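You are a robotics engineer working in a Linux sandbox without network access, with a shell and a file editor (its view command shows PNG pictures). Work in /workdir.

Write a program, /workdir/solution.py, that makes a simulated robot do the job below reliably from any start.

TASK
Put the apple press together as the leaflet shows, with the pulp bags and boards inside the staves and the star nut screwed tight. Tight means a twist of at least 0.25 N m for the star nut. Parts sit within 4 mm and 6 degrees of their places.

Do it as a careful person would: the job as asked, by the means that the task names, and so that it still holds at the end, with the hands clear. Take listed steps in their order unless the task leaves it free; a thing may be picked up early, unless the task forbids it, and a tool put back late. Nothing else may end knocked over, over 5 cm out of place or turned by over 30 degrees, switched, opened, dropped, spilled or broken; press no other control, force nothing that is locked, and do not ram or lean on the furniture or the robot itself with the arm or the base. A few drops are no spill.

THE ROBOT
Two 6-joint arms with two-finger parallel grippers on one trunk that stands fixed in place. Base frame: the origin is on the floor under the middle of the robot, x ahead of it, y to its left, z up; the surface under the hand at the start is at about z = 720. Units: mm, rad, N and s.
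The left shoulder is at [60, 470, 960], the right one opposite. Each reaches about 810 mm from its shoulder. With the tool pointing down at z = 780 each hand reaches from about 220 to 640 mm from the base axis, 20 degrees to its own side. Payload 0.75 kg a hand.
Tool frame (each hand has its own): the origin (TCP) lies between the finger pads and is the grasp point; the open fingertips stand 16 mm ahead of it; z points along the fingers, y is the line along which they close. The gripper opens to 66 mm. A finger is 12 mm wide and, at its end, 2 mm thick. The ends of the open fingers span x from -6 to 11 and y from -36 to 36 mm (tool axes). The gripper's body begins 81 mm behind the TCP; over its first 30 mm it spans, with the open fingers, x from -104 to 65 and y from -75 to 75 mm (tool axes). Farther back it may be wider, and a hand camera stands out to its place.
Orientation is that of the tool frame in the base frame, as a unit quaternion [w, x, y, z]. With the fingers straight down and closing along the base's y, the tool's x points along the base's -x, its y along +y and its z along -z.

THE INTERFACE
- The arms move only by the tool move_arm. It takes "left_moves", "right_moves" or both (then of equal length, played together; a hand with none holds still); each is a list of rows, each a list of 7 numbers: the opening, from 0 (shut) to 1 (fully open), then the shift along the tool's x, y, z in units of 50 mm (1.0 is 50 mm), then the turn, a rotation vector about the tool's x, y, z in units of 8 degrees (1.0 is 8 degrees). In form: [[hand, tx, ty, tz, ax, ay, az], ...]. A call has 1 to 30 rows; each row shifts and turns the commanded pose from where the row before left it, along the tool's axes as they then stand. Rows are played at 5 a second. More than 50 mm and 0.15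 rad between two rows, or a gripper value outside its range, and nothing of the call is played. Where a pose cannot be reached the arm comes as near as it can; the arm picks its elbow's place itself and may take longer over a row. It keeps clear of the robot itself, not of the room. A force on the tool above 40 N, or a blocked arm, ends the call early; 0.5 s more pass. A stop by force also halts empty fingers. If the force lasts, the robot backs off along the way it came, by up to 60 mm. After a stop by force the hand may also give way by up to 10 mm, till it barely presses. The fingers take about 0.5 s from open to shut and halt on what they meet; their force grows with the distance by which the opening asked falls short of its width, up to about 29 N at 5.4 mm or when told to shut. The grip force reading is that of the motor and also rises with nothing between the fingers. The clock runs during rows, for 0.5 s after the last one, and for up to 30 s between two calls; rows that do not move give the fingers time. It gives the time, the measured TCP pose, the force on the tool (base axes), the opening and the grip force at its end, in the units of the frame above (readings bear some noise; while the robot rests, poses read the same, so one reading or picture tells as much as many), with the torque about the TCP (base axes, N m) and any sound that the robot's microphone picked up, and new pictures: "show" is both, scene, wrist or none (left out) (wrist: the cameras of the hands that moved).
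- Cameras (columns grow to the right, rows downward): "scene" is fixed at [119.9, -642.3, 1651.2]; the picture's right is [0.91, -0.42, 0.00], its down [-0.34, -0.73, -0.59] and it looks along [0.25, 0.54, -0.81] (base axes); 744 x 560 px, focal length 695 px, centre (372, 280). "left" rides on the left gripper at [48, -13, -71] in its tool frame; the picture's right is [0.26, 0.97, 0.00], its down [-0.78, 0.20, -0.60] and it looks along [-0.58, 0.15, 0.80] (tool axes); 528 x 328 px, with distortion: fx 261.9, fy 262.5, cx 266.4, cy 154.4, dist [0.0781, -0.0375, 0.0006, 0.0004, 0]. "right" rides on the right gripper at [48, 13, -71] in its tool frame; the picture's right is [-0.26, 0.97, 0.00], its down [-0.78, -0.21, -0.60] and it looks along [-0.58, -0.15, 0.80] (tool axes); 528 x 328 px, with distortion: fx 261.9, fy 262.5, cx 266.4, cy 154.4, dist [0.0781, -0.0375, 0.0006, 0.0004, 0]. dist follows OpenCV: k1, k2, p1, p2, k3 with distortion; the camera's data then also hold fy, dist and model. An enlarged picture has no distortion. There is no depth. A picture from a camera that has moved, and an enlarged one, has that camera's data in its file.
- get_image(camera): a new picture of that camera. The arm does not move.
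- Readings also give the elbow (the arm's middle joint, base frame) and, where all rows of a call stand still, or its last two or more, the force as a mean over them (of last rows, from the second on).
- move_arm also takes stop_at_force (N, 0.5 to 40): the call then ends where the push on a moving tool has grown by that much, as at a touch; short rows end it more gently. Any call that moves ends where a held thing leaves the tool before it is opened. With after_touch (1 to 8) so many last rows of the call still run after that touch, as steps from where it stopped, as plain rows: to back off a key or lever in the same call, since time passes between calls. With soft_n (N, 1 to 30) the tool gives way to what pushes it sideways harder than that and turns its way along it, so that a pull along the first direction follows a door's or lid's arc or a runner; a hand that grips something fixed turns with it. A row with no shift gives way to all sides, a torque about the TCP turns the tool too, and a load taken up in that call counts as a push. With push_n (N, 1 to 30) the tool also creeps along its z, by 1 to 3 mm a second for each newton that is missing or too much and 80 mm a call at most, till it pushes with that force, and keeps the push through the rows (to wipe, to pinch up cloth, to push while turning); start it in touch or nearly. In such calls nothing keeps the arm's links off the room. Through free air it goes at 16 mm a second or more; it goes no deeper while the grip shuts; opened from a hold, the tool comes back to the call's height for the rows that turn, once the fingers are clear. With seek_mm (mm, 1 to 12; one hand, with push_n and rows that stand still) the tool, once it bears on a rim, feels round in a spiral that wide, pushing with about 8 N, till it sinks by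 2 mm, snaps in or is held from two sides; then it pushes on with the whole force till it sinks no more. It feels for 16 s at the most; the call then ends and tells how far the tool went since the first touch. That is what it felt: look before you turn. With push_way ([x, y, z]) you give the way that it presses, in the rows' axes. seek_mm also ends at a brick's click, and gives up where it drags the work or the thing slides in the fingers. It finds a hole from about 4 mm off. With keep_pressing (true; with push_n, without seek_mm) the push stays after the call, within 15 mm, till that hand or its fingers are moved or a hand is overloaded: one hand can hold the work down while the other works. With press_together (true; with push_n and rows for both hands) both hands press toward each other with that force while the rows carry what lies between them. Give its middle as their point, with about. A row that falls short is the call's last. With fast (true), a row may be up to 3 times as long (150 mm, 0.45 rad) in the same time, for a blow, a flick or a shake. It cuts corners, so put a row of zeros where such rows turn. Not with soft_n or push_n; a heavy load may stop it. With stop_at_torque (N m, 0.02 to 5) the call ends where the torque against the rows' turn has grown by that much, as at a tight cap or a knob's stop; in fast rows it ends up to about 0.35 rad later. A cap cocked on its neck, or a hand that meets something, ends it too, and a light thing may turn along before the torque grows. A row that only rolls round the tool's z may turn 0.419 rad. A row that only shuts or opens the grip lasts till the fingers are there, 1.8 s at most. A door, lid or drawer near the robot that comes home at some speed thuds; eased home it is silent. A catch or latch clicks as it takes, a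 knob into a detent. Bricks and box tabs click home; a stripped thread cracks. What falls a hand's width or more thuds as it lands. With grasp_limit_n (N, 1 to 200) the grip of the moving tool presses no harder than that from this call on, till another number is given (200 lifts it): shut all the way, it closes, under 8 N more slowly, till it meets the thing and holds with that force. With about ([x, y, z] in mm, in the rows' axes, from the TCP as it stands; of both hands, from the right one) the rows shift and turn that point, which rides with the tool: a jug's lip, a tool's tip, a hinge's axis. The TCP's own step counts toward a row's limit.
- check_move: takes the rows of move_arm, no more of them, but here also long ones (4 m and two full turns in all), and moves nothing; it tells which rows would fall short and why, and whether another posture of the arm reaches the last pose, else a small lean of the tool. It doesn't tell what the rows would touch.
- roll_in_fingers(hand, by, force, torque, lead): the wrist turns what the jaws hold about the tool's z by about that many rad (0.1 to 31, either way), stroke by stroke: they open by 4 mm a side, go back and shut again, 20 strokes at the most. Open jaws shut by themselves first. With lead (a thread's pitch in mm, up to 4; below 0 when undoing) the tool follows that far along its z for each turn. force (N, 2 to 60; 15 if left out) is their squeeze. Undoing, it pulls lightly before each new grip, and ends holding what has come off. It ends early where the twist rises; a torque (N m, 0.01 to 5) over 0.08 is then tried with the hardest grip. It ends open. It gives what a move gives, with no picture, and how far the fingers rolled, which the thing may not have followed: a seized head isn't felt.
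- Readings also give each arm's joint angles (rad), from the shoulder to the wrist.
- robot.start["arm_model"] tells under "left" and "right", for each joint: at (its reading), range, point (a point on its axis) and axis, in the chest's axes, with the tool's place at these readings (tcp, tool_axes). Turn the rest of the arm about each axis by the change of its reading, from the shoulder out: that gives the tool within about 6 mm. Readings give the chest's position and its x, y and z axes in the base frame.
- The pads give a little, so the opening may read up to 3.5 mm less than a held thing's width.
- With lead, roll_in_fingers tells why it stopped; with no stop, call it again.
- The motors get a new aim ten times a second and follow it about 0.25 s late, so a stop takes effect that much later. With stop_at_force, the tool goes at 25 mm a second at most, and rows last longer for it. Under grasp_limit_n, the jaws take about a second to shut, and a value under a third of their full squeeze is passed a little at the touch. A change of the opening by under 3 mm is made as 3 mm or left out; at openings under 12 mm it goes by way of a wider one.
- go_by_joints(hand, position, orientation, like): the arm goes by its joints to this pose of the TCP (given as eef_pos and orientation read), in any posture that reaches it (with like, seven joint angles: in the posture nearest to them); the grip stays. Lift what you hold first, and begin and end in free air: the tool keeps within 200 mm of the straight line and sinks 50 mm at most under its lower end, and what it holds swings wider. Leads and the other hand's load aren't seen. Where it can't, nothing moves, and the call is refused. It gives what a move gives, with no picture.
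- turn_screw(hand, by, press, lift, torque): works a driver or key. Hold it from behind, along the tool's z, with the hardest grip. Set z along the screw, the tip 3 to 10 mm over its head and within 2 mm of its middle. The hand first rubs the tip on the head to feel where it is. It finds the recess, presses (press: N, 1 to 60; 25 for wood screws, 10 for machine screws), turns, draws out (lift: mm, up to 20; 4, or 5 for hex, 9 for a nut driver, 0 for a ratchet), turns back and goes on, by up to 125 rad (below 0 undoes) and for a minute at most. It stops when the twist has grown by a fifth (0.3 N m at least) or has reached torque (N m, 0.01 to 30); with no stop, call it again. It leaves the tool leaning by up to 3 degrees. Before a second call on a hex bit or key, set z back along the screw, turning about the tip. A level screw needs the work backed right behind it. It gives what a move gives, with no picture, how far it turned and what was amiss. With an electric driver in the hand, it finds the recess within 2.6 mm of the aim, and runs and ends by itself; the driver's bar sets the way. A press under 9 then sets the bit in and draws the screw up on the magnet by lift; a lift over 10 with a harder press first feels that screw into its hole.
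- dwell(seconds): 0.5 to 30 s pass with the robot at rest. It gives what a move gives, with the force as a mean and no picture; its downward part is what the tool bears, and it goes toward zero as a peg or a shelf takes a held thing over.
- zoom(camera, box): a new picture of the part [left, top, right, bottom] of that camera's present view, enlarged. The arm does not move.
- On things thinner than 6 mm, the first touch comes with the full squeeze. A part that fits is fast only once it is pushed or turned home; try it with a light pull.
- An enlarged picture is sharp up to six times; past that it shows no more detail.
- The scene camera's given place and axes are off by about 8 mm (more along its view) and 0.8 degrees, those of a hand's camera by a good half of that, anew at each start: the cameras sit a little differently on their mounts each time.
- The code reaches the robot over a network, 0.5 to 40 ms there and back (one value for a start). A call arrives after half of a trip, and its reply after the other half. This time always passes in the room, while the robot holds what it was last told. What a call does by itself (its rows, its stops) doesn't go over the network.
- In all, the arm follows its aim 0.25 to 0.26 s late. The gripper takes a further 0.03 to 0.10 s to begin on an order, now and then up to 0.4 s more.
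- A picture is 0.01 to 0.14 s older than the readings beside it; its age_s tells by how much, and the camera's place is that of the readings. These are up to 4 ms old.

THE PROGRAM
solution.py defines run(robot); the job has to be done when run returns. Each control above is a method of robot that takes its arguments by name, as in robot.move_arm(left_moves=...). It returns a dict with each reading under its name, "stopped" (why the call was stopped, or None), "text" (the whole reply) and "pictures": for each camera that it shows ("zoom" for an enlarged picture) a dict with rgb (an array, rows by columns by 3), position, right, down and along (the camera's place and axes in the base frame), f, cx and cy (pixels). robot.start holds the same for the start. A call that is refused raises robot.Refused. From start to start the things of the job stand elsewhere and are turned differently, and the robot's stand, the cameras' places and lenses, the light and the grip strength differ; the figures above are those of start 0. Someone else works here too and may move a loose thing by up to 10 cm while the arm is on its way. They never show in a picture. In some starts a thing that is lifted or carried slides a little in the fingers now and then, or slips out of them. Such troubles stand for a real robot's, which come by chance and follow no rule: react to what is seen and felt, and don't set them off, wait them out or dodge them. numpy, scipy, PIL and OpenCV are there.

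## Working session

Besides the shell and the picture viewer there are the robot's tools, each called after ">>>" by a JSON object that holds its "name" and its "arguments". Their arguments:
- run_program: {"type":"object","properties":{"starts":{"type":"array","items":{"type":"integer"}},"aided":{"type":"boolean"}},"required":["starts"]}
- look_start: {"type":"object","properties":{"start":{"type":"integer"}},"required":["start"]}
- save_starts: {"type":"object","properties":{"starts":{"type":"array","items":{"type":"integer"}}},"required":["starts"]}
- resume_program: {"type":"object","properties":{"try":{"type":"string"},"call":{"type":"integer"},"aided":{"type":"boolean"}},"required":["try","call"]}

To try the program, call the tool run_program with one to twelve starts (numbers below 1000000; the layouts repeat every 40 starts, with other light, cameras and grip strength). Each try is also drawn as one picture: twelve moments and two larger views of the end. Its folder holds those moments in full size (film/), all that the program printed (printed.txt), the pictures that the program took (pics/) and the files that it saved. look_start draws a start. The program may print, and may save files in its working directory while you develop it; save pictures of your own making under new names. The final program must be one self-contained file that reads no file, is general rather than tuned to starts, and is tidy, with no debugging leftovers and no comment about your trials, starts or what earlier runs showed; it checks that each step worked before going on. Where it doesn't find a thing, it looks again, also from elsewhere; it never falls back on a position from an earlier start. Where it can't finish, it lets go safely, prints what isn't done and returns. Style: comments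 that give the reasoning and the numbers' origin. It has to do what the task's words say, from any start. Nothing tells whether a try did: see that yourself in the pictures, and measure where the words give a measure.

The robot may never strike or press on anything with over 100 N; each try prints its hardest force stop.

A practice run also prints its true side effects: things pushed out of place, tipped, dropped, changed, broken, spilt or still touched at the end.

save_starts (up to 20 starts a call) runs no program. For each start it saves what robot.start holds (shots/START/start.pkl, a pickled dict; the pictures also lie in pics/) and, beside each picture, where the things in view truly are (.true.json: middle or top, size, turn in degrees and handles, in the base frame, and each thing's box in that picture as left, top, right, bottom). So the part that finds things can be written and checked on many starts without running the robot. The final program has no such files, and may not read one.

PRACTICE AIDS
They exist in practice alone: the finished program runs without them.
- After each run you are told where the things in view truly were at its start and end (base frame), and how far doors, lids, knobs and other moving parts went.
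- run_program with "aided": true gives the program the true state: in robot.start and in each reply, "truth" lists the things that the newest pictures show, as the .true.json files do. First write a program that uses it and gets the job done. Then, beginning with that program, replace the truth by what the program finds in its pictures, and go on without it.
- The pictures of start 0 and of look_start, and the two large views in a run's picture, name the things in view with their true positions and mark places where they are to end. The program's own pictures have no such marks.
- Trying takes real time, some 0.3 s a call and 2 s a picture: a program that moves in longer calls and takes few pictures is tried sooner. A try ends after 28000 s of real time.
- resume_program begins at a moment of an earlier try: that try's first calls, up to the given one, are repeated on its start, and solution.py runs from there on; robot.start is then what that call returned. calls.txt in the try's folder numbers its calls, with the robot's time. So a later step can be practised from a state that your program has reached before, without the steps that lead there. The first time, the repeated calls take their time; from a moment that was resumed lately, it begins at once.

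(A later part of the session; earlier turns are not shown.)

View /tmp/v.png

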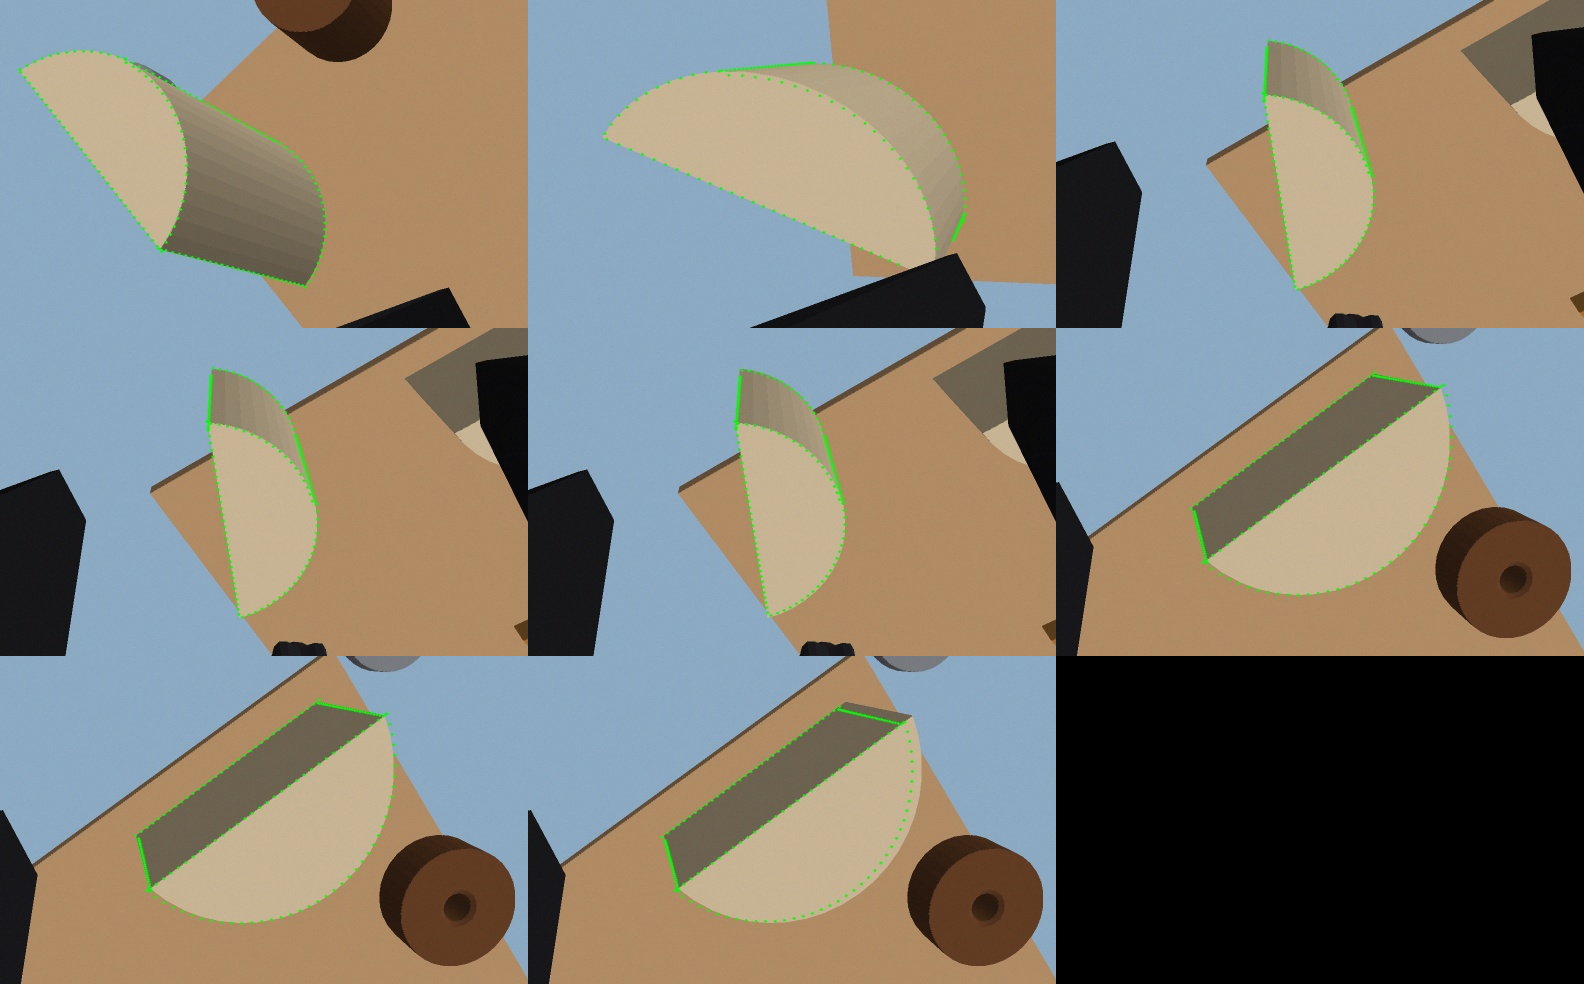

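```bash
cd /workdir; sed -i 's/n=ROB.n; _br(s,arm,T,on,pt,\*a); log(\(.*\))$/n=ROB.n; r=_br(s,arm,T,on,pt,*a); log(\1); return r/' dev/h_job.py; grep -n "_br(s" dev/h_job.py; cat src/p70_grasps.py src/p74_plans.py
```

```text
14:    m=lambda:T[:3,:3].T@(apply(arm.tool,pt)-apply(T,pt)); b=m(); n=ROB.n; r=_br(s,arm,T,on,pt,*a); log('bring (tool axes)',b,'->',m(),ROB.n-n); return r


# ------------------------------------------------------------------ grasps

PAD = np.array([3.0, 0.0, 10.0])    # the middle of the finger pads, in the tool's axes
BACK = 42.0                         # mm that the open hand comes in and draws off along its fingers


class Grasps:
    """The ways to pinch a kind of thing, and the turns after which the thing is the same as before.

    Each of `lines` is (point between the pads, closing direction, width, cost).  The hand comes from above,
    leaning about the closing direction by each of `tilts` (degrees), and either way round.  The thing is the same
    after each turn by `period` degrees and, if it is `reversible`, upside down.
    """

    def __init__(self, kind, lines, tilts, period, reversible=False):
        self.period = rad(period)
        ends = [np.eye(4)] + [shift(z=2 * kind.mesh.middle[2]) @ turn(Y, math.pi)] * reversible
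        self.symmetries = np.array([turn(Z, rad(a)) @ end for end in ends for a in range(0, 360, period)])
        body, rows = Placed([(s, np.eye(4)) for s in kind.solids]), []
        for point, closing, width, cost in lines:
            for tilt in tilts:
                ahead = rot(closing * rad(tilt)) @ -Z
                for y in (closing, -closing):
                    R = np.c_[np.cross(y, ahead), y, ahead]
                    G = pose(point - R @ PAD, R)
                    if Placed(hand_solids(G, width)[2:]).gap(body, 6) >= 6:
                        rows.append((G, width, cost))
        self.poses, self.widths, self.costs = (np.array(column) for column in zip(*rows))

    def only(self, G, width):
        """The same thing with this one grasp."""
        single = copy.copy(self)
        single.poses, single.widths, single.costs = G[None], np.array([width]), np.zeros(1)
        return single


def half_round_lines(r, flat, z, cost=0.0):
    """From flat to round face.  The spindle stands at the flat's middle, so the finger has to go in beside it."""
    lines = []
    for x in (0, 11, -11, 16, -16, 21, -21):
        top = math.sqrt(r * r - max(abs(x) - 3, 0) ** 2)
        lines.append(((x, (top + flat) / 2, z), Y, top - flat, cost + abs(x) / 20))
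    return lines


def slanting_lines(r, flat, z):
    """Along a radius, askew to the flat face.  They hold less well, but the hand can lean in other directions."""
    lines = []
    for degrees in (12, -12, 22, -22, 32, -32):
        closing, near = rot(Z * rad(degrees)) @ Y, flat / math.cos(rad(degrees)) - 5 * abs(math.tan(rad(degrees)))
        lines.append((closing * (r + near) / 2 + Z * z, closing, r - near, 1.5 + abs(degrees) / 8))
    return lines


TILTS = range(-80, 81, 8)
STAVE_TOP = STAVE_LENGTH - 8
GRASPS = {
    # The lines off the stave's middle are for one that lies: they keep the fingertips off the table.
    STAVE: Grasps(STAVE, [((0, 0, STAVE_TOP), X, 10, 0), ((0, 0, STAVE_TOP), Y, 22, 0.8),
                          ((4, 0, STAVE_TOP), Y, 22, 1.6), ((-4, 0, STAVE_TOP), Y, 22, 1.6)], TILTS, 180, True),
    BAG: Grasps(BAG, half_round_lines(50, 9, 76) + slanting_lines(50, 9, 76), TILTS, 360, True),
    BOARD: Grasps(BOARD, half_round_lines(52, 8, 10.5) + half_round_lines(52, 8, 12.5, 0.7)
                  + slanting_lines(52, 8, 10.5), TILTS, 360, True),
    BLOCK: Grasps(BLOCK, [((0, 0, 21), X, 56, 0)], TILTS, 15, True),
    WASHER: Grasps(WASHER, [((0, 0, 8.5), X, 42, 0)], TILTS, 15),
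    NUT: Grasps(NUT, [((0, 0, 22), Y, 49, 0), ((0, 0, 22), X, 56, 0.6)], range(-176, 181, 8), 60),
    HOOP: Grasps(HOOP, [((66, 0, 35), X, 7, 0)], TILTS, 180)}


def strain(q, tools):
    """What speaks against postures: a leaning hand, and joints near their ends or the arm near its full stretch."""
    tilt = np.arccos(np.clip(-tools[..., 2, 2], -1, 1))
    room = np.minimum(q - Q_LOW, Q_HIGH - q)
    cost = 0.5 * tilt ** 2 + (np.maximum(0, 1 - room / [0.2, 0.2, 0.4, 0.4, 0.3, 0.3]) ** 2).sum(-1)
    return np.where(reachable(q, 0.03) & (tilt < rad(88)), cost, np.inf)


class Berth:
    """A pose at which a thing is taken or left, and what each grasp of each arm would cost there.

    `way` are the shifts (base axes) that lead the held thing from there into free air, `room` is how far each
    open finger stands off the thing, `toll` is what speaks against the berth itself, and the hand has to be able
    to turn the thing there by the angle `stroke`, clockwise.
    """

    def __init__(self, cell, thing, T, way, room, toll=0.0, seat=None, stroke=0.0):
        self.cell, self.thing, self.T, self.room, self.toll, self.seat = cell, thing, T, room, toll, seat
        self.way, self.grasps, self.known, self.stroke = [pose(w) for w in way], GRASPS[thing.kind], {}, stroke
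        self.landmark = cell.pan.T

    def survey(self, arm, grasps):
        """Postures and their strain for every symmetry and grasp, heedless of obstacles, and each grasp's least."""
        if (arm, grasps) not in self.known:
            tools = (self.T @ grasps.symmetries)[:, None] @ grasps.poses
            turned = [self.T @ turn(Z, -a) @ inv(self.T) @ tools for a in np.arange(self.stroke, 0.01, -rad(20))]
            tools = np.array([w @ tools for w in self.way[::-1]] + [tools @ shift(z=-BACK), tools] + turned[::-1]
                             + [t @ shift(z=-BACK) for t in turned[:1]])
            q = arm.joints_for(tools)
            steady = np.abs(np.diff(q, axis=0)).max((0, 3)) < 1.0
            cost = strain(q, tools)
            cost = np.where(steady, (cost[len(self.way) + 1] + cost.max(0)) / 2 + self.toll, np.inf)
            self.known[arm, grasps] = q, cost, cost.min(0)
        return self.known[arm, grasps]

    @cached_property
    def obstacles(self):
        return self.cell.obstacles(None, but=[self.thing])

    def least(self, arm, grasps):
        """For each grasp, what it costs at the very least, as far as that has been worked out."""
        return self.survey(arm, grasps)[2]

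    def cost(self, arm, grasps, k):
        """What grasp k costs with the obstacles in mind, and the symmetry to use."""
        if (arm, grasps, k) not in self.known:
            q, strains, least = self.survey(arm, grasps)
            width, best = grasps.widths[k], (np.inf, 0)
            for s in np.argsort(strains[:, k]):
                if strains[s, k] >= best[0]:
                    break
                fingers, rest = 6.0, 8.0        # clearances that are enough; much less is only a last resort
                for n, posture in list(enumerate(q[:, s, k]))[::-1]:
                    solids = arm.solids(posture, min(width + 2 * self.room * (n >= len(self.way)), FULL_OPENING))
                    fingers = Placed(solids[:2]).gap(self.obstacles, fingers)
                    rest = Placed(solids[2:]).gap(self.obstacles, rest) if fingers > 0 else 0
                    if rest < 5:
                        break
                else:
                    cramped = 1.5 * (1 - fingers / 6) ** 2 + 3 * max(0, 1 - fingers) + (8 - rest)
                    best = min(best, (strains[s, k] + cramped, s))
            self.known[arm, grasps, k], least[k] = best, best[0]
        return self.known[arm, grasps, k]


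class Held:
    """Stands in for a berth where the thing is in a hand already, or where any grasp will do."""

    def __init__(self, thing, grasps):
        self.thing, self.grasps, self.T = thing, grasps, thing.T

    def least(self, arm, grasps):
        return np.full(len(grasps.poses), 0 if self.thing.holder in (arm, None) else np.inf)

    def cost(self, arm, grasps, k):
        return 0.0, 0


class Transfer:
    """The cheapest way, if it costs less than `bound`, for an arm to bring a thing from a source to a target."""

    def __init__(self, arms, pairs, bound=np.inf):
        self.cost = np.inf
        options = []
        for source, target in pairs:
            for arm in arms:
                least = source.least(arm, source.grasps) + target.least(arm, source.grasps) + source.grasps.costs
                options += [(least[k], k, arm, source, target) for k in np.flatnonzero(least < bound)]
        for least, k, arm, source, target in sorted(options, key=lambda o: o[0]):
            if least >= self.cost:
                break
            grasps = source.grasps
            there, end = target.cost(arm, grasps, k)
            here, start = source.cost(arm, grasps, k) if there < np.inf else (0, 0)
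            if here + there + grasps.costs[k] < min(self.cost, bound):
                self.cost, self.width = here + there + grasps.costs[k], grasps.widths[k]
                self.arm, self.source, self.target = arm, source, target
                self.symmetry, self.grasp = grasps.symmetries[start], grasps.poses[k]
                self.goal = target.T @ grasps.symmetries[end]

    def chosen(self):
        """Turn the thing's axes so that `grasp` is the tool's pose in them, and `goal` theirs at the end."""
        self.source.thing.relabel(self.symmetry)
        return self

    def __bool__(self):
        return bool(self.cost < np.inf)


# ------------------------------------------------------------------- plans

class Seat:
    """A part's place in the press, given in the pan's axes.

    The part begins to enter it `mouth` mm higher up and has to be `within` so many mm of its line by then.
    Each of `ways` is (cost, points in the seat's axes from just over the mouth out into free air), and each
    of `strokes` is (cost, angle by which the part is turned there before it is let go).
    """

    def __init__(self, kind, local, mouth, within, room, ways, strokes=((0, 0),)):
        self.kind, self.local, self.mouth, self.within, self.room = kind, local, mouth, within, room
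        self.ways, self.strokes = ways, strokes


def on_spindle(kind, z):
    mouth = SPINDLE_TOP - z
    return Seat(kind, shift(z=z), mouth, 0.9, 5, [(0, [(0, 0, mouth + 4.5), (0, 0, mouth + 32)]),
                                                  (0.4, [(0, 0, mouth + 4.5), (0, 0, mouth + 16)])])


# A stave that came straight down could catch on the board, 4 mm beside it.  So it comes in low: from outside
# or, where the arm is too short for that, from the side on which there is no stave yet.
STAVE_WAYS = [(toll + extra, [(0, 0, 23), (2, 0, high - 2), (x, y, high)])
              for high, extra in ((55, 0), (36, 0.3)) for x, y, toll in ((22, 0, 0), (9, 22, 0.2), (9, -22, 0.2))]
BAG_SEATS = [Seat(BAG, turn(Z, a) @ shift(z=FLOOR), 18.5, 1.3, 3, [(0, [(0, 0, 24), (0, 0, 42), (0, 25, 45)])])
             for a in (0, math.pi)]
BOARD_SEATS = [Seat(BOARD, turn(Z, a) @ shift(z=115), 0, 1.3, 3, [(0, [(0, 0, 6), (0, 0, 24), (0, 25, 27)])])
               for a in (0, math.pi)]
STAVE_SEATS = [Seat(STAVE, turn(Z, rad(30 * k)) @ shift(POCKET_RADIUS, 0, FLOOR), 18.5, 0.9, 3, STAVE_WAYS)
               for k in range(12)]
HOOP_SEAT = Seat(HOOP, shift(z=132), 18, 0.9, 4, [(0, [(0, 0, 22), (0, 0, 68)])])
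BLOCK_SEAT, WASHER_SEAT = on_spindle(BLOCK, 131), on_spindle(WASHER, 159.5)
# The nut is first set on the spindle's top.  It is turned by whole sixths, so that the grip is the same each time.
STROKES = [(0, rad(120)), (0.8, rad(60))]
NUT_SEAT = Seat(NUT, shift(z=SPINDLE_TOP - 1), 0, 0.9, 8.5, [(0, [(0, 0, 5.5), (0, 0, 30)])], STROKES)
# The leaflet's steps 2 to 9.  Within a step the order is free.
STEPS = [BAG_SEATS, BOARD_SEATS, STAVE_SEATS[:6], STAVE_SEATS[6:], [HOOP_SEAT], [BLOCK_SEAT], [WASHER_SEAT], [NUT_SEAT]]
DETOUR = 2.0        # what it costs to put a thing down on the way and take it anew


class Planner(Survey):
    """Choosing the order of the parts, and for each the arm, the grasp and any stop on the way."""

    def loose(self, kind):
        return [t for t in self.all_of(kind) if t.seat is None]

    def sources(self, things):
        sources = []
        for thing in things:
            if thing.holder:
                sources.append(Held(thing, GRASPS[thing.kind].only(inv(thing.local), thing.holder.width + 1)))
            else:
                # What the other arm might reach as well is left for it.
                toll = 0.0005 * (900 - max(np.linalg.norm(thing.middle - shoulder(a.sign)) for a in self.arms))
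                sources.append(Berth(self, thing, thing.T, [(0, 0, 20), (0, 0, 45)], 8.5, max(toll, 0)))
        return sources

    def berths(self, seat, thing):
        T = self.pan.T @ seat.local
        berths = [Berth(self, thing, T, np.array(way) @ T[:3, :3].T, seat.room, toll + extra, seat, stroke)
                  for toll, way in seat.ways for extra, stroke in seat.strokes]
        return [b for b in berths if Placed(thing.solids(b.way[-1] @ T)).gap(b.obstacles, 8) >= 8]

    def order(self, seats):
        """The seats in an order in which no part stands in the way of a later one.

        It is found backwards: with all of them filled, the part that is easiest to take out goes in last.
        """
        things, order = list(self.things), []
        parts = {seat: copy.copy(self.probe) for seat in seats}
        for seat, part in parts.items():
            part.kind, part.local = seat.kind, self.pan.T @ seat.local

        def cost(seat):
            anyhow = Held(parts[seat], GRASPS[seat.kind])
            return Transfer(self.arms, [(anyhow, berth) for berth in self.berths(seat, parts[seat])]).cost

        while parts:
            self.things = things + list(parts.values())
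            order.insert(0, min(parts, key=cost))
            del parts[order[0]]
        self.things = things
        return order

    def stations(self, thing, rest, count):
        """Up to so many berths, drawn at random round the pan, at which a thing can be left in the pose `rest`."""
        others = Placed([s for t in self.things if t is not thing and not t.holder
                         for s in t.solids()[t.kind in (MAT, TRAY):]] + [(STAND, np.eye(4))])
        half = np.abs(apply(rest, thing.kind.mesh.corners)).max(0)[:2] + 6
        footprint = ring(np.mgrid[-1:1:7j, -1:1:5j].reshape(2, -1).T * half, 0)
        for _ in range(30 * count):
            x, y = self.random.normal((self.pan.T[0, 3] - 60, self.pan.T[1, 3] / 2), (100, 190))
            place = shift(x, y) @ turn(Z, self.random.uniform(-math.pi, math.pi))
            level = self.level_under(apply(shift(z=TABLE) @ place, footprint))
            gap = Placed(thing.solids(shift(z=level) @ place @ rest)).gap(others, 45) if level else 0
            if gap > 12 and count:
                count -= 1
                yield Berth(self, thing, shift(z=level) @ place @ rest, [(0, 0, 6), (0, 0, 36)], 6, (45 - gap) / 60)

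    def park(self, source, rests):
        """A transfer to any station, in the first of these poses for which there is one."""
        for rest in rests:
            transfer = Transfer(self.arms, [(source, station) for station in self.stations(source.thing, rest, 80)])
            if transfer:
                return transfer.chosen()
        raise Stuck(f"no way was found to move a {source.thing.kind.name}")

    def plan(self, seat, things, detour=DETOUR):
        """The first transfer on the cheapest way of one of these things to a seat, directly or by a station."""
        sources, targets = self.sources(things), self.berths(seat, things[0])
        best = Transfer(self.arms, [(s, t) for s in sources for t in targets])
        if best.cost < detour + 0.5:
            return best.chosen()
        total, rests = best.cost, [rest for rest, _ in seat.kind.rests]
        taking = {s: Transfer(self.arms, [(s, Held(s.thing, s.grasps))]).cost for s in sources}
        source = min(sources, key=taking.get)
        for n, station in enumerate(self.stations(source.thing, rests[0], 900)):
            if total <= taking[source] + detour or (n >= 200 and total < np.inf):
                break
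            first = Transfer(self.arms, [(source, station)], total - detour)
            if first:
                second = Transfer(self.arms, [(station, t) for t in targets], total - detour - first.cost)
                if second:
                    best, total = first, first.cost + second.cost + detour
        # If one stop will not do, the thing is moved anyhow, and upright if it can be: from there it may.
        return best.chosen() if best else self.park(source, rests)
```

```bash
cd /workdir; cat src/p75_hands.py src/p90_job.py
```

```text
# ---------------------------------------------------------------- handling

PRESS = 16.0        # mm by which a command may lead a thing that is held up; the soft arm then presses with 10 to 20 N


class Lost(Exception):
    """A thing is not where it was thought to be, on the table or in the hand."""

    def __init__(self, thing):
        super().__init__(f"a {thing.kind.name} is not where it was")
        self.thing = thing


def misfit(thing, T):
    """How far (mm, degrees) a thing is from a pose, or from the nearest that its symmetry makes the same."""
    D = inv(T) @ thing.T
    period = GRASPS[thing.kind].period
    twist = 0 if thing.kind in (BLOCK, WASHER, NUT) else math.degrees(wrap(heading(D), period))
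    off = thing.middle - apply(T, thing.kind.mesh.middle)
    off[2] = max(abs(off[2]) - 2.5, 0)      # what it rests on sets its height, which pictures tell to 2.5 mm
    return np.array([np.linalg.norm(off), math.hypot(lean(D), twist)])


def wound(T, nut, angle):
    """The pose T as it is carried along when a nut at the pose `nut` is turned clockwise down its thread."""
    x, y = nut[:2, 3]
    return shift(x, y, -PITCH * angle / (2 * math.pi)) @ turn(Z, -angle) @ shift(-x, -y) @ T


class Hands(Planner):
    """Taking things up and putting them down, under the eyes of all three cameras."""

    def __init__(self, robot):
        super().__init__(robot)
        self.sighted = {}       # each camera's pose when it was last corrected by the pan

    # Looking.

    def sees(self, camera, thing):
        return self.in_sight(camera.T, camera, samples(thing), self.bodies(but=[thing]) + self.robot_solids())

    def pictures_of(self, thing):
        """New pictures from those cameras that have a thing in sight, each first corrected by the pan if it can be."""
        pictures = []
        for camera in self.cameras:
            if self.sees(camera, thing) > 0.2:
                fresh = camera in self.sighted and apart(camera.T, self.sighted[camera])[0] < 10
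                if (thing is not self.pan and not fresh and self.sees(camera, self.pan) > 0.2
                        and self.sight_pan([self.picture(camera, samples(self.pan))])):
                    self.sighted[camera] = camera.T
                pictures.append(self.picture(camera, samples(thing), 14))
        return pictures

    def look(self, thing, doubts, about=None, least=LIKE_ENOUGH - 0.05):
        """Fit a thing anew, allowing that it has moved by each of `doubts` in turn.  Returns whether it was seen.

        A wider doubt wins only by a clearly better fit, as it gives more room to a false one.
        """
        pictures = self.pictures_of(thing)
        if not pictures:
            return False
        before, best = self.belief.P.copy(), (least - 0.05, None, None)
        for doubt in doubts:
            thing.loosen(doubt, about)
            fit = self.fit(thing, pictures)
            if fit.likeness > best[0] + 0.05:
                best = fit.likeness, fit, self.belief.P
            self.belief.P = before.copy()
            if fit.likeness > 0.5 and fit.surprise < 4.5:
                break
        if best[1]:
            self.belief.P = best[2]
            best[1].accept()
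        return bool(best[1])

    def look_in_hand(self, arm):
        """See how a thing sits in the fingers now: it can slide along the pads and turn between them."""
        thing = arm.load
        doubts = [spread((1, 0.2, 1), (0.3, 1.5, 0.3)), spread((4, 0.5, 4), (1.5, 6, 1.5)), spread((8, 1, 8), (4, 18, 4))]
        if arm.dropped:
            raise Lost(thing)
        return self.look(thing, doubts, arm.tool @ shift(*PAD))

    def check_pan(self):
        """The pan stands free, so it may have been shifted with all that is in it."""
        shares = {camera: self.sees(camera, self.pan) for camera in self.cameras}
        # Filled, it shows mostly faint edges: its likeness is then about 0.3, and under 0.1 if it is 3 mm off.
        if self.look(self.pan, [spread((mm, mm, 0), (0, 0, mm / 2)) for mm in (0.15, 3, 14)], least=0.2):
            self.sighted.update({camera: camera.T for camera in shares if shares[camera] > 0.2})
        elif max(shares.values()) > 0.5:
            raise Lost(self.pan)

    def watch(self, arm, points, postures, thing, anew=False):
        """Have the other hand's camera on these points of a thing, well clear of these postures of this arm.

        A held thing turns most easily about the line along which the fingers close, which shows best along that line.
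        """
        other, closing = self.other(arm), arm.tool_at(postures[0])[:3, 1]
        avoid = Placed([s for q in postures for s in arm.with_load(q)])
        screens = arm.solids(postures[0])
        eye = other.camera.T
        if (not anew and np.linalg.norm(eye[:3, 3] - points.mean(0)) < 400 and abs(eye[:3, 2] @ closing) > 0.4
                and Placed(other.solids()).gap(avoid, 40) >= 40
                and self.in_sight(eye, other.camera, points, self.bodies([thing]) + screens + other.solids()) > 0.7):
            return

        def cost(T, _):
            sameness = np.maximum(0, 1 - np.linalg.norm(T[:, :3, 3] - eye[:3, 3], axis=1) / 150)
            return -2.5 * np.abs(T[:, :3, 2] @ closing) + 5 * anew * sameness

        for share, far in ((0.85, 340), (0.6, 430), (0.35, 600)):
            q = self.viewpoint(other, points, (210, far), (10, 60), cost, share, [thing], avoid, screens)
            way = q is not None and self.route(other, other.q, q)
            if way:
                return other.follow(other.through(way))
        self.go(other, HOME)

    # Taking.

    def approach(self, arm, T):
        """Go to a tool pose, the other arm drawing back if it stands too near."""
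        q, other = arm.joints_for(T), self.other(arm)
        if Placed(arm.with_load(q)).gap(Placed(other.solids()), 35) < 35:
            self.go(other, HOME)
        self.go(arm, q)

    def bring(self, arm, T, onward, point, within, tries):
        """Home in on the tool pose T till a point (tool axes) is so near its line towards the pose `onward`.

        Returns how near it came.
        """
        way = unit(onward[:3, 3] - T[:3, 3])
        for k in range(tries + 1):
            miss = apply(arm.tool, point) - apply(T, point)
            aside = np.linalg.norm(np.cross(miss, way))
            if (aside < within * (1 + 0.25 * max(k - 3, 0)) and abs(miss @ way) < 2.5) or k == tries:
                return aside
            arm.home_in(T, onward)

    def reach(self, transfer):
        """Bring the open fingers round a thing.  Returns False if it is no longer where the plan took it to be."""
        arm, thing = transfer.arm, transfer.source.thing
        opening = min(transfer.width + 2 * transfer.source.room, FULL_OPENING)
        if abs(arm.opening - opening) > 3:
            arm.set_opening(opening)
        arm.anchor()
        self.approach(arm, thing.T @ transfer.grasp @ shift(z=-BACK))
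        planned = thing.T
        if not self.look(thing, [spread((1, 1, 0.3), (0.3, 0.3, 1)), spread((6, 6, 1), (1, 1, 8))]):
            raise Lost(thing)
        if (np.array(apart(thing.T, planned)) > (6, 8)).any():
            return False
        tool = thing.T @ transfer.grasp
        # The hand is put in line while its fingertips are still short of the thing, and once more round it.
        for short, within in ((26, 1.5), (0, 2.0)):
            arm.glide(tool @ shift(z=-short), speed=0.35)
            self.bring(arm, tool @ shift(z=-short), tool @ shift(z=10), PAD, within, 3)
        return True

    def take(self, transfer):
        arm, berth, thing = transfer.arm, transfer.source, transfer.source.thing
        if not self.reach(transfer):
            return False
        if not arm.pinch(transfer.width):
            self.let_go(arm, transfer.width + 2 * berth.room)
            raise Lost(thing)
        self.hold(arm, thing)
        # Pinched askew, it may or may not turn square to the pads.
        askew = math.degrees(math.acos(np.abs(transfer.grasp[:3, 1]).max()))
        thing.loosen(spread(0, (0, 0, 0.6 * askew)), thing.T @ pose(apply(transfer.grasp, PAD)))
        arm.glide(*[w @ arm.tool for w in berth.way], speed=0.35)
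        return True

    def hold(self, arm, thing):
        """The pads centre the thing and turn it square to them; along them it may be anywhere near."""
        arm.load, arm.gripped = thing, arm.width
        thing.put(thing.T, spread(0, 0), arm)
        thing.loosen(spread((2, 1.2, 2), (1.5, 3, 2)), arm.tool @ shift(*PAD))

    # Putting down.

    def let_go(self, arm, opening):
        if arm.load:
            arm.load.put(arm.load.T, spread(1, 1))
        arm.load = None
        arm.set_opening(opening)
        arm.glide(arm.tool @ shift(z=-BACK), gain=0)

    def arrive(self, transfer):
        """Bring the held thing to just over the mouth of its berth.  Returns False if the plan no longer holds."""
        arm, berth, thing = transfer.arm, transfer.target, transfer.arm.load

        def tool(way):
            return way @ transfer.goal @ inv(thing.local)

        def steady():
            """Whether the thing is seen, and sits in the fingers much as the plan took it to."""
            if not self.look_in_hand(arm):
                self.watch(arm, points, postures, thing, anew=True)
                if not self.look_in_hand(arm):
                    raise Lost(thing)
            return (np.array(apart(inv(thing.local), transfer.grasp)) < (4, 4)).all()

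        low, high = berth.way[0], berth.way[-1]
        postures = [arm.joints_for(tool(w)) for w in berth.way + [shift(z=60) @ high]]
        postures += self.sweep(arm, tool(np.eye(4)), transfer.goal, berth.stroke)
        points = np.r_[samples(thing, low @ transfer.goal), samples(thing, high @ transfer.goal)]
        self.watch(arm, points, postures, thing)
        self.check_pan()
        if (np.array(apart(self.pan.T, berth.landmark)) > (5, 4)).any():
            return False
        if berth.seat:
            transfer.goal = self.pan.T @ inv(berth.landmark) @ transfer.goal
        self.approach(arm, tool(high))
        if not steady():
            return False
        arm.glide(*[tool(w) for w in berth.way[::-1]], speed=0.35, gain=0.4)
        within = berth.seat.within if berth.seat else 3
        if steady() and self.bring(arm, tool(low), tool(np.eye(4)), thing.local[:3, 3], within, 6) < within + 1.2:
            return True
        arm.glide(*[w @ inv(low) @ arm.tool for w in berth.way[1:]], speed=0.35, gain=0)
        return False

    def sink(self, arm, goal, height):
        """Push the held thing down, by its command, till it would be so high over the pose `goal` or is held up."""
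        while True:
            left = arm.load.T[2, 3] - goal[2, 3] - height
            step = min(left, PRESS - arm.lead)
            if step > 1:
                arm.nudge(*[-Z * s for s in np.linspace(0, step, math.ceil(step / 3) + 1)[1:]])
            if step <= 1 or step == left:
                return arm.load.T[2, 3] - goal[2, 3]

    def enter(self, arm, goal, mouth):
        """Get the held thing through the mouth of its seat.  Returns whether it went in.

        Where it catches, the soft arm presses it on the rim with some 7 N while a small circle finds the opening.
        """
        height = self.sink(arm, goal, max(mouth - 11, 0))
        for radius in (2.5, 3.5):
            if height > mouth - 5.5:
                arm.nudge(*[radius * (rot(Z * rad(a)) @ X) for a in range(0, 361, 45)], np.zeros(3))
                height = arm.load.T[2, 3] - goal[2, 3]
        return height <= mouth - 5.5

    def sweep(self, arm, T, nut, angle):
        """Postures all through a stroke from the tool pose T, and drawn back from those."""
        return [arm.joints_for(wound(T, nut, a) @ shift(z=z))
                for a in np.arange(0, angle + 0.01, rad(30)) for z in (0, -BACK)]

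    def wind(self, arm, T, nut, angle, pace=7, **options):
        """Take the tool from pose T round a nut at that pose, at so many degrees a row."""
        poses = [wound(T, nut, angle * share) for share in eased(abs(angle) / rad(pace))]
        arm.follow(list(arm.joints_for(np.array(poses))), **options)

    def deliver(self, transfer, leeway):
        """Put the held thing down within `leeway` (mm, degrees) of its berth.  Returns False if it is still held."""
        if not self.arrive(transfer):
            return False
        arm, berth, thing, goal = transfer.arm, transfer.target, transfer.arm.load, transfer.goal
        mouth = berth.seat.mouth if berth.seat else 0
        if not mouth or self.enter(arm, goal, mouth):
            # Pressed hard, the arm would give way sideways and drag the thing along.
            if self.sink(arm, goal, -1.0) > 2.5 and mouth:
                self.sink(arm, goal, -2.0)
            if berth.stroke:
                self.wind(arm, shift(z=-2) @ goal @ inv(thing.local), goal, berth.stroke, gain=0)
            if self.look_in_hand(arm) and (misfit(thing, goal) < leeway).all():
                self.let_go(arm, arm.gripped + 1 + 2 * berth.room)
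                return True
        rise = shift(z=goal[2, 3] - thing.T[2, 3])
        arm.glide(*[w @ rise @ arm.tool for w in berth.way], speed=0.3, gain=0)
        return False


# --------------------------------------------------------------------- job

NUT_DOWN = 171.5        # the washer's top, over the table
TWIST = 0.45            # N m beyond the joints' friction.  The task asks 0.25; at about 1.1 the whole press turns.
FREE_RUN = rad(1200)    # the nut has 4 1/4 turns to go, so after its first stroke it surely runs free this far
CREEP = rad(4)          # a tight nut's twist grows by 0.1 N m a degree, so such a step cannot turn the press


class Job(Hands):
    """The leaflet's steps, each part checked in its place before the next."""

    def __init__(self, robot):
        super().__init__(robot)
        self.tight, self.turned = False, 0.0
        self.friction = [0.15]      # the torques read on the nut while it ran free

    def held(self):
        return [arm.load for arm in self.arms if arm.load]

    def find_again(self, thing):
        """Look for a thing that was moved or has fallen: where it was, then near there, then all over the table."""
        x, y, _ = thing.middle
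        arm = thing.holder
        thing.put(thing.T, spread(4, 4))
        thing.seat = None
        if arm:
            arm.load = None
            self.let_go(arm, arm.gripped + 8)
        elif thing in self.things and not self.confirm([thing]):
            return
        self.things = [t for t in self.things if t is not thing]
        near = np.clip([x - 140, x + 140, y - 140, y + 140], WORK_AREA[[0, 0, 2, 2]], WORK_AREA[[1, 1, 3, 3]])
        for region in (near, WORK_AREA):
            if not self.hunt([thing], self.cover(region, 3), region):
                return
        raise Stuck(f"a {thing.kind.name} was lost")

    def draw_off(self, arm):
        """Get an arm that was stopped off whatever it has met."""
        if arm.dropped:
            raise Lost(arm.load)
        if arm.load:
            arm.glide(shift(z=25) @ arm.tool, gain=0)
        else:
            self.let_go(arm, arm.width + 8)

    def attempt(self, step, *arguments):
        """Try a step.  If it is cut short, make sure again of where things are and return None."""
        try:
            return step(*arguments)
        except (Interrupted, Lost) as trouble:
            troubles = [trouble]
        for _ in range(6):
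            try:
                if isinstance(troubles[-1], Lost):
                    self.find_again(troubles[-1].thing)
                else:
                    self.draw_off(troubles[-1].arm)
                troubles.pop()
            except (Interrupted, Lost) as trouble:
                troubles = [t for t in troubles if isinstance(t, Lost)] + [trouble]
            if not troubles:
                return None
        raise Stuck("one mishap led to another")

    def move_once(self, seat, things, detour, leeway):
        """One transfer towards a seat.  Returns the thing if it was put down, else None."""
        transfer = self.plan(seat, self.held() or things, detour)
        thing = transfer.source.thing
        if not (thing.holder or self.take(transfer)):
            return None
        if not self.deliver(transfer, leeway if transfer.target.seat else (10, 2.5)):
            return None
        if not self.look(thing, [spread(0.5, 0.5), spread((4, 4, 1), (2, 2, 5)), spread((8, 8, 2), 10)]):
            raise Lost(thing)
        return thing

    def settle(self, thing, seat):
        """From now on it goes with the pan.  What it rests on tells its height and level better than a picture."""
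        x, y, _ = thing.middle
        middle = thing.kind.mesh.middle
        level = shift(x, y, TABLE + seat.local[2, 3] + middle[2]) @ turn(Z, heading(thing.T)) @ shift(*-middle)
        thing.put(level, spread(0.8, 0.8), self.pan)
        thing.seat = seat

    def fill(self, seat):
        things, detour = self.loose(seat.kind), DETOUR
        for attempt in range(25):
            # The task allows 4 mm and 6 degrees.  Some of that is kept for what the cameras may miss, and a
            # board has to leave room for the staves as well.
            leeway = np.minimum(np.array((2.0, 3.2) if seat.kind is BOARD else (2.8, 4.0)) + attempt / 12, (3.2, 4.8))
            moved = self.attempt(self.move_once, seat, things, detour, leeway)
            for thing in self.loose(seat.kind):
                if not thing.holder and (misfit(thing, self.pan.T @ seat.local) < leeway + 0.5).all():
                    return self.settle(thing, seat)
            if moved:
                things, detour = [moved], 3 * detour
        raise Stuck(f"a {seat.kind.name} would not go into its place")

    # The nut.

    def follow_nut(self, nut):
        """See how far round and down the nut is.  Returns its height over the washer."""
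        if not self.look(nut, [spread((0.5, 0.5, 1), (0.3, 0.3, 4)), spread(3, (2, 2, 15))]):
            raise Lost(nut)
        return nut.T[2, 3] - TABLE - NUT_DOWN

    def spin(self, arm, nut, tool, stroke):
        """A quick stroke on a nut that should run free.  If it does not, all further strokes are slow."""
        try:
            self.wind(arm, tool, nut.T, stroke, gain=0, stop_at_torque=TWIST)
            free = arm.torque < TWIST
        except Interrupted:
            free = False
        self.turned += stroke if free else FREE_RUN

    def creep(self, arm, nut, tool, stroke):
        """A stroke of small steps.  It ends, with the nut tight, where the twist has grown and the hand is held back."""
        for step in range(round(stroke / CREEP)):
            start = wound(tool, nut.T, step * CREEP)
            self.wind(arm, start, nut.T, CREEP, gain=0)
            twist, behind = arm.torque - max(np.median(self.friction), 0.15), heading(arm.tool @ inv(start)) + CREEP
            if twist > TWIST and (behind > rad(1.5) or twist > 1.8 * TWIST):
                self.tight = True
                return
            self.friction.append(arm.torque)

    def screw(self, nut):
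        """Stroke by stroke, with the hand leaning as far as its reach demands."""
        berths = [Berth(self, nut, nut.T, [], 8.5, toll, stroke=stroke) for toll, stroke in STROKES]
        grip = Transfer(self.arms, [(berth, Held(nut, berth.grasps)) for berth in berths])
        if not grip:
            raise Stuck("no hand can turn the nut")
        arm, stroke = grip.chosen().arm, grip.source.stroke
        self.watch(arm, samples(nut), self.sweep(arm, nut.T @ grip.grasp, nut.T, stroke), nut)
        if not self.reach(grip):
            return
        start = nut.T
        for _ in range(round(3 * 2 * math.pi / stroke)):
            height, tool = self.follow_nut(nut), nut.T @ grip.grasp
            # A nut that has slipped round is taken anew.
            if apart(arm.tool, tool)[1] > 8 or apart(nut.T, start)[1] > 15 or not arm.pinch(grip.width):
                break
            quick = self.turned + stroke <= FREE_RUN and height > 1.5
            (self.spin if quick else self.creep)(arm, nut, shift(z=-1) @ tool, stroke)
            turned = wrap(heading(tool @ inv(arm.tool)) - stroke / 2) + stroke / 2
            nut.put(wound(nut.T, nut.T, turned) @ turn(Z, stroke), spread((0.5, 0.5, 1), (0.5, 0.5, 2)), self.pan)
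            arm.set_opening(FULL_OPENING)
            if turned < stroke - rad(6) or self.tight:
                break
            end = shift(z=-PITCH * stroke / (2 * math.pi)) @ wound(tool, nut.T, stroke)
            self.wind(arm, end, nut.T, -stroke, gain=0.3)
        self.let_go(arm, FULL_OPENING)

    def tighten(self):
        nut, = self.all_of(NUT)
        for _ in range(10):
            if np.linalg.norm((nut.T - self.pan.T)[:2, 3]) > 8:
                nut.seat, self.turned = None, 0.0
                self.fill(NUT_SEAT)
            nut.seat = NUT_SEAT
            self.attempt(self.screw, nut)
            if self.tight:
                return
        raise Stuck("the nut would not come tight")

    # The whole job.

    def open_seats(self, seats):
        return [seat for seat in seats if all(thing.seat is not seat for thing in self.things)]

    def work(self):
        for arm in self.arms:
            arm.anchor()
        self.survey()
        for step in STEPS:
            for seat in self.order(self.open_seats(step)):
                self.fill(seat)
        self.tighten()

    def undone(self):
        names = [seat.kind.name for step in STEPS for seat in self.open_seats(step)]
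        parts = [f"put in {names.count(name)} x {name}" for name in dict.fromkeys(names)]
        return ", ".join(parts + ["screw the nut tight"] * (not self.tight))

    def put_aside(self, thing):
        """Stand or lay a held thing on the table; failing that, set it down on the table just as it is held."""
        rests = [rest for rest, _ in thing.kind.rests]
        for _ in range(6):
            if thing.holder:
                source, = self.sources([thing])
                self.attempt(self.deliver, self.park(source, rests + [thing.kind.resting(thing.T)]), (30, 30))

    def withdraw(self):
        """Leave with empty hands, clear of the work."""
        for thing in self.held():
            self.put_aside(thing)
        for arm in sorted(self.arms, key=lambda a: np.linalg.norm(a.tool[:3, 3] - shoulder(a.sign))):
            self.go(arm, HOME)


def run(robot):
    job = Job(robot)
    for step in (job.work, job.withdraw):
        try:
            step()
        except (Stuck, Lost, Interrupted, robot.Refused) as trouble:
            print("Stopped:", trouble)
    print("Not done: " + job.undone() if job.undone() else "The press is put together and its nut is tight.")
```

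```bash
cd /workdir; cat src/p50_arm.py; cat dev/t_sv.py dev/t_res.py dev/mk.sh dev/lg.sh dev/pl.py
```

```text
# -------------------------------------------------------------------- arms

COUNT = 2 * math.pi / 4096      # the joints' readings come in these steps
# How far the links may truly stand from the readings: for good (rad), by their weight (rad per N m),
# changing as the arm moves (rad), and all together (mm).  These make up the "some millimetres and
# 2 to 6 degrees" of the robot's description.
OFFSET_DOUBT = np.radians([1.2, 1.0, 1.0, 3.0, 2.2, 3.0])
SAG_DOUBT = np.radians([0, 0.03, 0.04, 0.35, 0.25, 0])
PLAY_DOUBT = np.array([0.7, 0.8, 0.9, 1.5, 1.5, 1.5]) * 1e-3
BASE_DOUBT = np.array([3.5, 3.5, 3.0])
# How far a joint stops short of its command (rad), measured by moving each way in free air: friction,
# the friction that comes with the load (per N m), and the give under the load (per N m).
FRICTION = np.array([2.0, 4.0, 8.0, 4.0, 4.0, 2.0]) * 1e-3
LOAD_FRICTION = np.array([0, 1.25, 0, 0, 0, 0]) * 1e-3
DROOP = np.array([0, 2.5, 1.8, 9.0, 9.0, 0]) * 1e-3
ROW_MM, ROW_RAD = 50.0, rad(8)      # the units of a row


class Interrupted(Exception):
    """A move of this arm was ended early by the robot."""

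    def __init__(self, arm, why):
        super().__init__(why)
        self.arm = arm


def read_joints(reply, name):
    return np.round(np.delete(reply[name + "_joint angles"], 2) / COUNT) * COUNT


def eased(length):
    """Fractions of a way of `length` full rows, one for each row, starting and ending slowly."""
    n = 1
    while True:
        k = np.arange(n)
        steps = np.minimum(1, np.minimum((k + 1) / 2.5, (n - k) / 3.5))
        if steps.sum() >= length:
            return np.cumsum(steps) / steps.sum()
        n += 1


class Arm:
    """One arm: where it truly is, and how to bring it to a true pose in spite of its soft joints."""

    def __init__(self, robot, belief, name, both):
        self.robot, self.belief, self.name, self.both = robot, belief, name, both
        self.sign = 1 if name == "right" else -1
        self.errors = np.zeros(27)          # offset, sag, play and rounding of each joint; shift of the whole arm
        self.doubt = np.r_[OFFSET_DOUBT, SAG_DOUBT, PLAY_DOUBT, [0.3 * COUNT] * 6, BASE_DOUBT]
        self.block = belief.join(self, self.doubt)
        self.reading = self.aim = self.goal = read_joints(robot.start, name)
        self.command = forward(self.sign, self.aim)
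        self.width, self.opening = robot.start[name + "_width"], FULL_OPENING
        self.reply, self.cached = robot.start, None
        self.load, self.gripped = None, 0.0     # what it holds, and the opening read on taking that
        self.way = np.zeros(6)              # -1 to 1: which way each joint last went
        self.trim = np.zeros((2, 6))        # what the lag was lately seen to be beyond the above, each way
        self.camera = Camera(belief, name, robot.start["pictures"][name], self)

    # Where it is.

    def correct(self, d):
        self.errors = self.errors + d
        self.cached = None

    def bend(self, q):
        """True joint angles less their readings, near the posture q."""
        offset, sag, play = self.errors[:18].reshape(3, 6)
        return offset + sag * weight_torques(self.sign, q) + play

    def frames_at(self, q):
        return [shift(*self.errors[24:]) @ F for F in link_frames(self.sign, q)]

    def tool_at(self, q):
        return shift(*self.errors[24:]) @ forward(self.sign, q)

    def joints_for(self, T):
        return inverse(self.sign, shift(*-self.errors[24:]) @ T)

    def state(self):
        if self.cached is None:
            q = self.reading + self.bend(self.reading) + self.errors[18:24]
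            self.cached = q, self.tool_at(q)
        return self.cached

    @property
    def q(self):
        return self.state()[0]

    @property
    def tool(self):
        return self.state()[1]

    T = tool        # as the carrier of a thing

    def twist(self):
        """How the tool's motion about the base origin depends on the errors."""
        J = joint_twists(self.sign, self.q)
        A = np.zeros((6, len(self.belief.P)))
        A[:, self.block] = np.hstack([J, J * weight_torques(self.sign, self.reading), J, J, np.eye(6, 3)])
        return A

    def arrive(self, reading):
        """Take new joint readings; what was learnt of play and rounding fades with the way gone."""
        travel = np.abs(reading - self.reading)
        keep = np.r_[np.ones(12), np.exp(-(travel + 0.1 * travel.sum()) / 0.5), [travel.sum() < 1e-9] * 6, 1, 1, 1]
        self.belief.fade(self.block, keep, self.doubt)
        self.errors = self.errors * keep
        self.reading, self.cached = reading, None

    def solids(self, q=None, opening=None):
        return arm_solids(self.frames_at(self.q if q is None else q), self.width if opening is None else opening)

    def with_load(self, q):
        """The solids of the arm in the posture q, and of what it holds."""
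        return self.solids(q) + (self.load.solids(self.tool_at(q) @ self.load.local) if self.load else [])

    # How it is moved.

    def lag(self, q, way):
        load = weight_torques(self.sign, q)
        usual = way * (FRICTION + LOAD_FRICTION * np.abs(load)) - DROOP * load
        return usual + self.trim[0] * (1 - way) / 2 + self.trim[1] * (1 + way) / 2

    def take(self, reply):
        """Both arms are read from each reply, as one that is left at rest creeps by some millimetres."""
        self.reply = reply
        for arm in self.both:
            arm.width = reply[arm.name + "_width"]
            arm.arrive(read_joints(reply, arm.name))

    def anchor(self):
        """Rows count from the commanded pose, which no reading tells; go_by_joints sets it outright."""
        self.way = np.zeros(6)
        self.trim -= self.trim.mean(0)      # what both ways share is the command's drift, which ends here
        self.aim = self.reading + self.lag(self.reading, self.way)
        T = self.command = forward(self.sign, self.aim)
        x, y, z, w = Rotation.from_matrix(T[:3, :3]).as_quat().tolist()
        self.take(self.robot.go_by_joints(hand=self.name, position=T[:3, 3].tolist(), orientation=[w, x, y, z],
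                                          like=np.insert(self.aim, 2, 0).tolist()))
        self.goal = self.reading

    def rows_to(self, aim):
        """Rows that take the command to these joint angles.  They count to three decimals only."""
        mm, deg = apart(self.command, forward(self.sign, aim))
        if mm > 48 or deg > 8.3:
            return self.rows_to((self.aim + aim) / 2) + self.rows_to(aim)
        step = inv(self.command) @ forward(self.sign, aim)
        row = np.round(np.r_[step[:3, 3] / ROW_MM, rotvec(step) / ROW_RAD], 3)
        self.aim, self.command = aim, moved(self.command, row * np.repeat([ROW_MM, ROW_RAD], 3))
        return [[self.opening / FULL_OPENING] + row.tolist()]

    def rows_through(self, path):
        """Rows for true joint angles, one set a row; each command leads by the joint's expected lag."""
        rows = []
        for q in path:
            goal = q - self.bend(q)
            self.way = np.clip(self.way + (goal - self.goal) / 1e-3, -1, 1)
            self.goal = goal
            rows += self.rows_to(goal + self.lag(goal, self.way))
        return rows

    def send(self, rows, **options):
        for k in range(0, len(rows), 30):
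            self.take(self.robot.move_arm(**{self.name + "_moves": rows[k:k + 30]}, **options))
            if self.reply["stopped"]:
                why = self.reply["stopped"]
                self.anchor()
                raise Interrupted(self, why)

    def follow(self, path, gain=0.5, **options):
        """Go through true joint angles.  That share (`gain`) of the lag left over is allowed for from then on."""
        gone = np.ptp([self.goal + self.bend(self.goal)] + list(path), axis=0) > 4e-3
        self.send(self.rows_through(path), **options)
        miss = np.clip(self.goal - self.reading, -0.012, 0.012) * gone
        for side, way in zip(self.trim, (-1, 1)):
            side += gain * miss * np.where(self.way * way > 0, 1, 0.3)

    def leg(self, q0, q1, speed=1.0):
        """Joint angles, a row apart, straight from q0 to q1."""
        frames = forward(self.sign, np.linspace(q0, q1, 7))
        steps = np.array([apart(a, b) for a, b in zip(frames, frames[1:])]).max(0) * 6
        length = max(steps[0] / 44, steps[1] / 7.8, np.abs(q1 - q0).max() / 0.16)
        return list(q0 + eased(length / speed)[:, None] * (q1 - q0))

    def through(self, postures):
        return [q for a, b in zip(postures, postures[1:]) for q in self.leg(a, b, 0.8 if self.load else 1.0)]

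    def line(self, A, B, speed=1.0):
        """Joint angles, a row apart, that take the tool straight from pose A to pose B."""
        mm, deg = apart(A, B)
        d = difference(B, A)
        return list(self.joints_for(np.array([nudged(A, d * s) for s in eased(max(mm / 44, deg / 7.8) / speed)])))

    def glide(self, *poses, speed=0.5, **options):
        """Take the tool straight through these poses."""
        poses = [self.tool_at(self.goal + self.bend(self.goal))] + list(poses)
        self.follow([q for A, B in zip(poses, poses[1:]) for q in self.line(A, B, speed)], **options)

    def home_in(self, T, onward):
        """Come to pose T once more, every joint from the side that leads on to the pose `onward`.

        A joint that turns back stands still for a while and then slips, so all first draw back together.
        """
        q = self.joints_for(T)
        ahead = self.joints_for(onward) - q
        back = np.where(ahead < 0, 1, -1) * np.maximum(np.abs(ahead) * 8 / apart(T, onward)[0], 5e-3)
        self.follow([q + share * back for share in (1, 1, 0.55, 0.2, 0, 0)])

    def nudge(self, *shifts, **options):
        """Shift the command by each of these from where it is now (base axes).  In touch, its lead is a push."""
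        T = forward(self.sign, self.aim)
        self.send([row for s in shifts for row in self.rows_to(inverse(self.sign, pose(s) @ T))], **options)
        self.goal = self.reading

    @property
    def lead(self):
        """How far (mm) the command lies below the one that would hold the tool where it is in free air."""
        free = self.reading + self.lag(self.reading, self.way)
        return forward(self.sign, free)[2, 3] - forward(self.sign, self.aim)[2, 3]

    def set_opening(self, mm):
        self.opening = min(mm, FULL_OPENING)
        self.send(self.rows_to(self.aim))

    def pinch(self, width):
        """Shut the fingers.  Returns whether they hold something that wide (they give, so it reads a little less)."""
        self.opening = 0
        self.send(self.rows_to(self.aim) * 3)
        return -5 < self.width - width < 3

    @property
    def torque(self):
        """N m about the vertical against a clockwise turn of the tool, with the joints' friction."""
        return self.reply[self.name + "_wrist_torque"][2]

    @property
    def dropped(self):
        return self.load is not None and self.width < self.gripped - 5
def run(robot):
    c=Job(begin(robot))
    for a in c.arms: a.anchor()
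    c.survey(); print(ROB.n)
# resume: the checkpoint is chosen by matching the robot's readings
import glob
def pick(robot,pattern):
    for f in sorted(glob.glob(pattern),reverse=True):
        c=restore(f)
        if all(np.abs(a.reading-read_joints(robot.start,a.name)).max()<.01 for a in c.arms): log('restored',f); return adopt(c)
    c=adopt(restore(sorted(glob.glob(pattern))[-1])); log('readings differ')
    for a in c.arms: a.take(robot.start); a.anchor()
    return c
def run(robot):
    r=begin(robot); c=pick(robot,CK)
    try:
        for step in STEPS[:UPTO]:
            for seat in c.order([s for s in step if all(t.seat is not s for t in c.things)]): c.fill(seat)
    except Exception: log(traceback.format_exc()); print('FAILED',traceback.format_exc().splitlines()[-1])
    print('calls',r.n,'real',round(time.time()-T0),'cpu',round(time.process_time()),'seated',sum(t.seat is not None for t in c.things))
#!/bin/bash
# dev/mk.sh 'checkpoint glob' UPTO [tail]
echo "CK='/workdir/runs/$1'; UPTO=$2" > /tmp/ck.py
cd /workdir && python dev/build.py dev/harness.py dev/h_job.py /tmp/ck.py dev/t_res.py $3
#!/bin/bash
# dev/lg.sh RUN FROM TO [all]
awk -v a=$2 -v b=$3 '$1+0>=a && $1+0<=b && $1 ~ /^[0-9]+$/' /workdir/runs/$1/log.txt | { if [ -z "$4" ]; then grep -vE "  fit|bring|sink|CHECKP"; else cat; fi; } | sed -E 's/ +/ /g; s/\[ /[/g; s/^ ([0-9]+) [0-9]+ /\1 /' | cut -c1-190
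exec(open('/workdir/dev/d.py').read())
exec(open('/workdir/dev/h_job.py').read().split('def adopt(c):')[1].split('_lg=')[0].join(['def adopt(c):','']))
def prep(p,front):
    c=adopt(loadck('/workdir/runs/'+p))
    for a in c.arms: a.both=c.arms
    c.bare=(TILES[:,:,0,0]>front)*1.
    for b in c.all_of(MAT)+c.all_of(TRAY):
        k=b.kind.solids[0].corners[:,:2]; at=apply(inv(b.T),TILES.reshape(-1,3))[:,:2]; c.bare[((at>k.min(0)-5)&(at<k.max(0)+5)).all(1).reshape(c.bare.shape)]=-1
    return c
def tell(c,kind):
    seats=c.order(c.open_seats([s for st in STEPS for s in st if s.kind is kind]))
    for th in c.loose(kind):
        t=time.time()
        try:
            r=c.plan(seats[0],[th]); print(centre(th),r.arm.name,'->',r.target.seat is not None,r.goal[:3,3],'cost %.2f tilt %.0f'%(r.cost,180-lean(r.grasp)),'closing',r.grasp[:3,1],'%.1fs'%(time.time()-t))
        except Stuck as e: print(centre(th),e,'%.1fs'%(time.time()-t))
if __name__=='__main__':
  for p,front in(('039_start9/ck_251.pkl',280),('039_start14/ck_204.pkl',250),('024_start1/ck_99.pkl',300),('024_start6/ck_101.pkl',300)):
    c=prep(p,front); print(p,c.pan.T[:2,3]); tell(c,BOARD)
```

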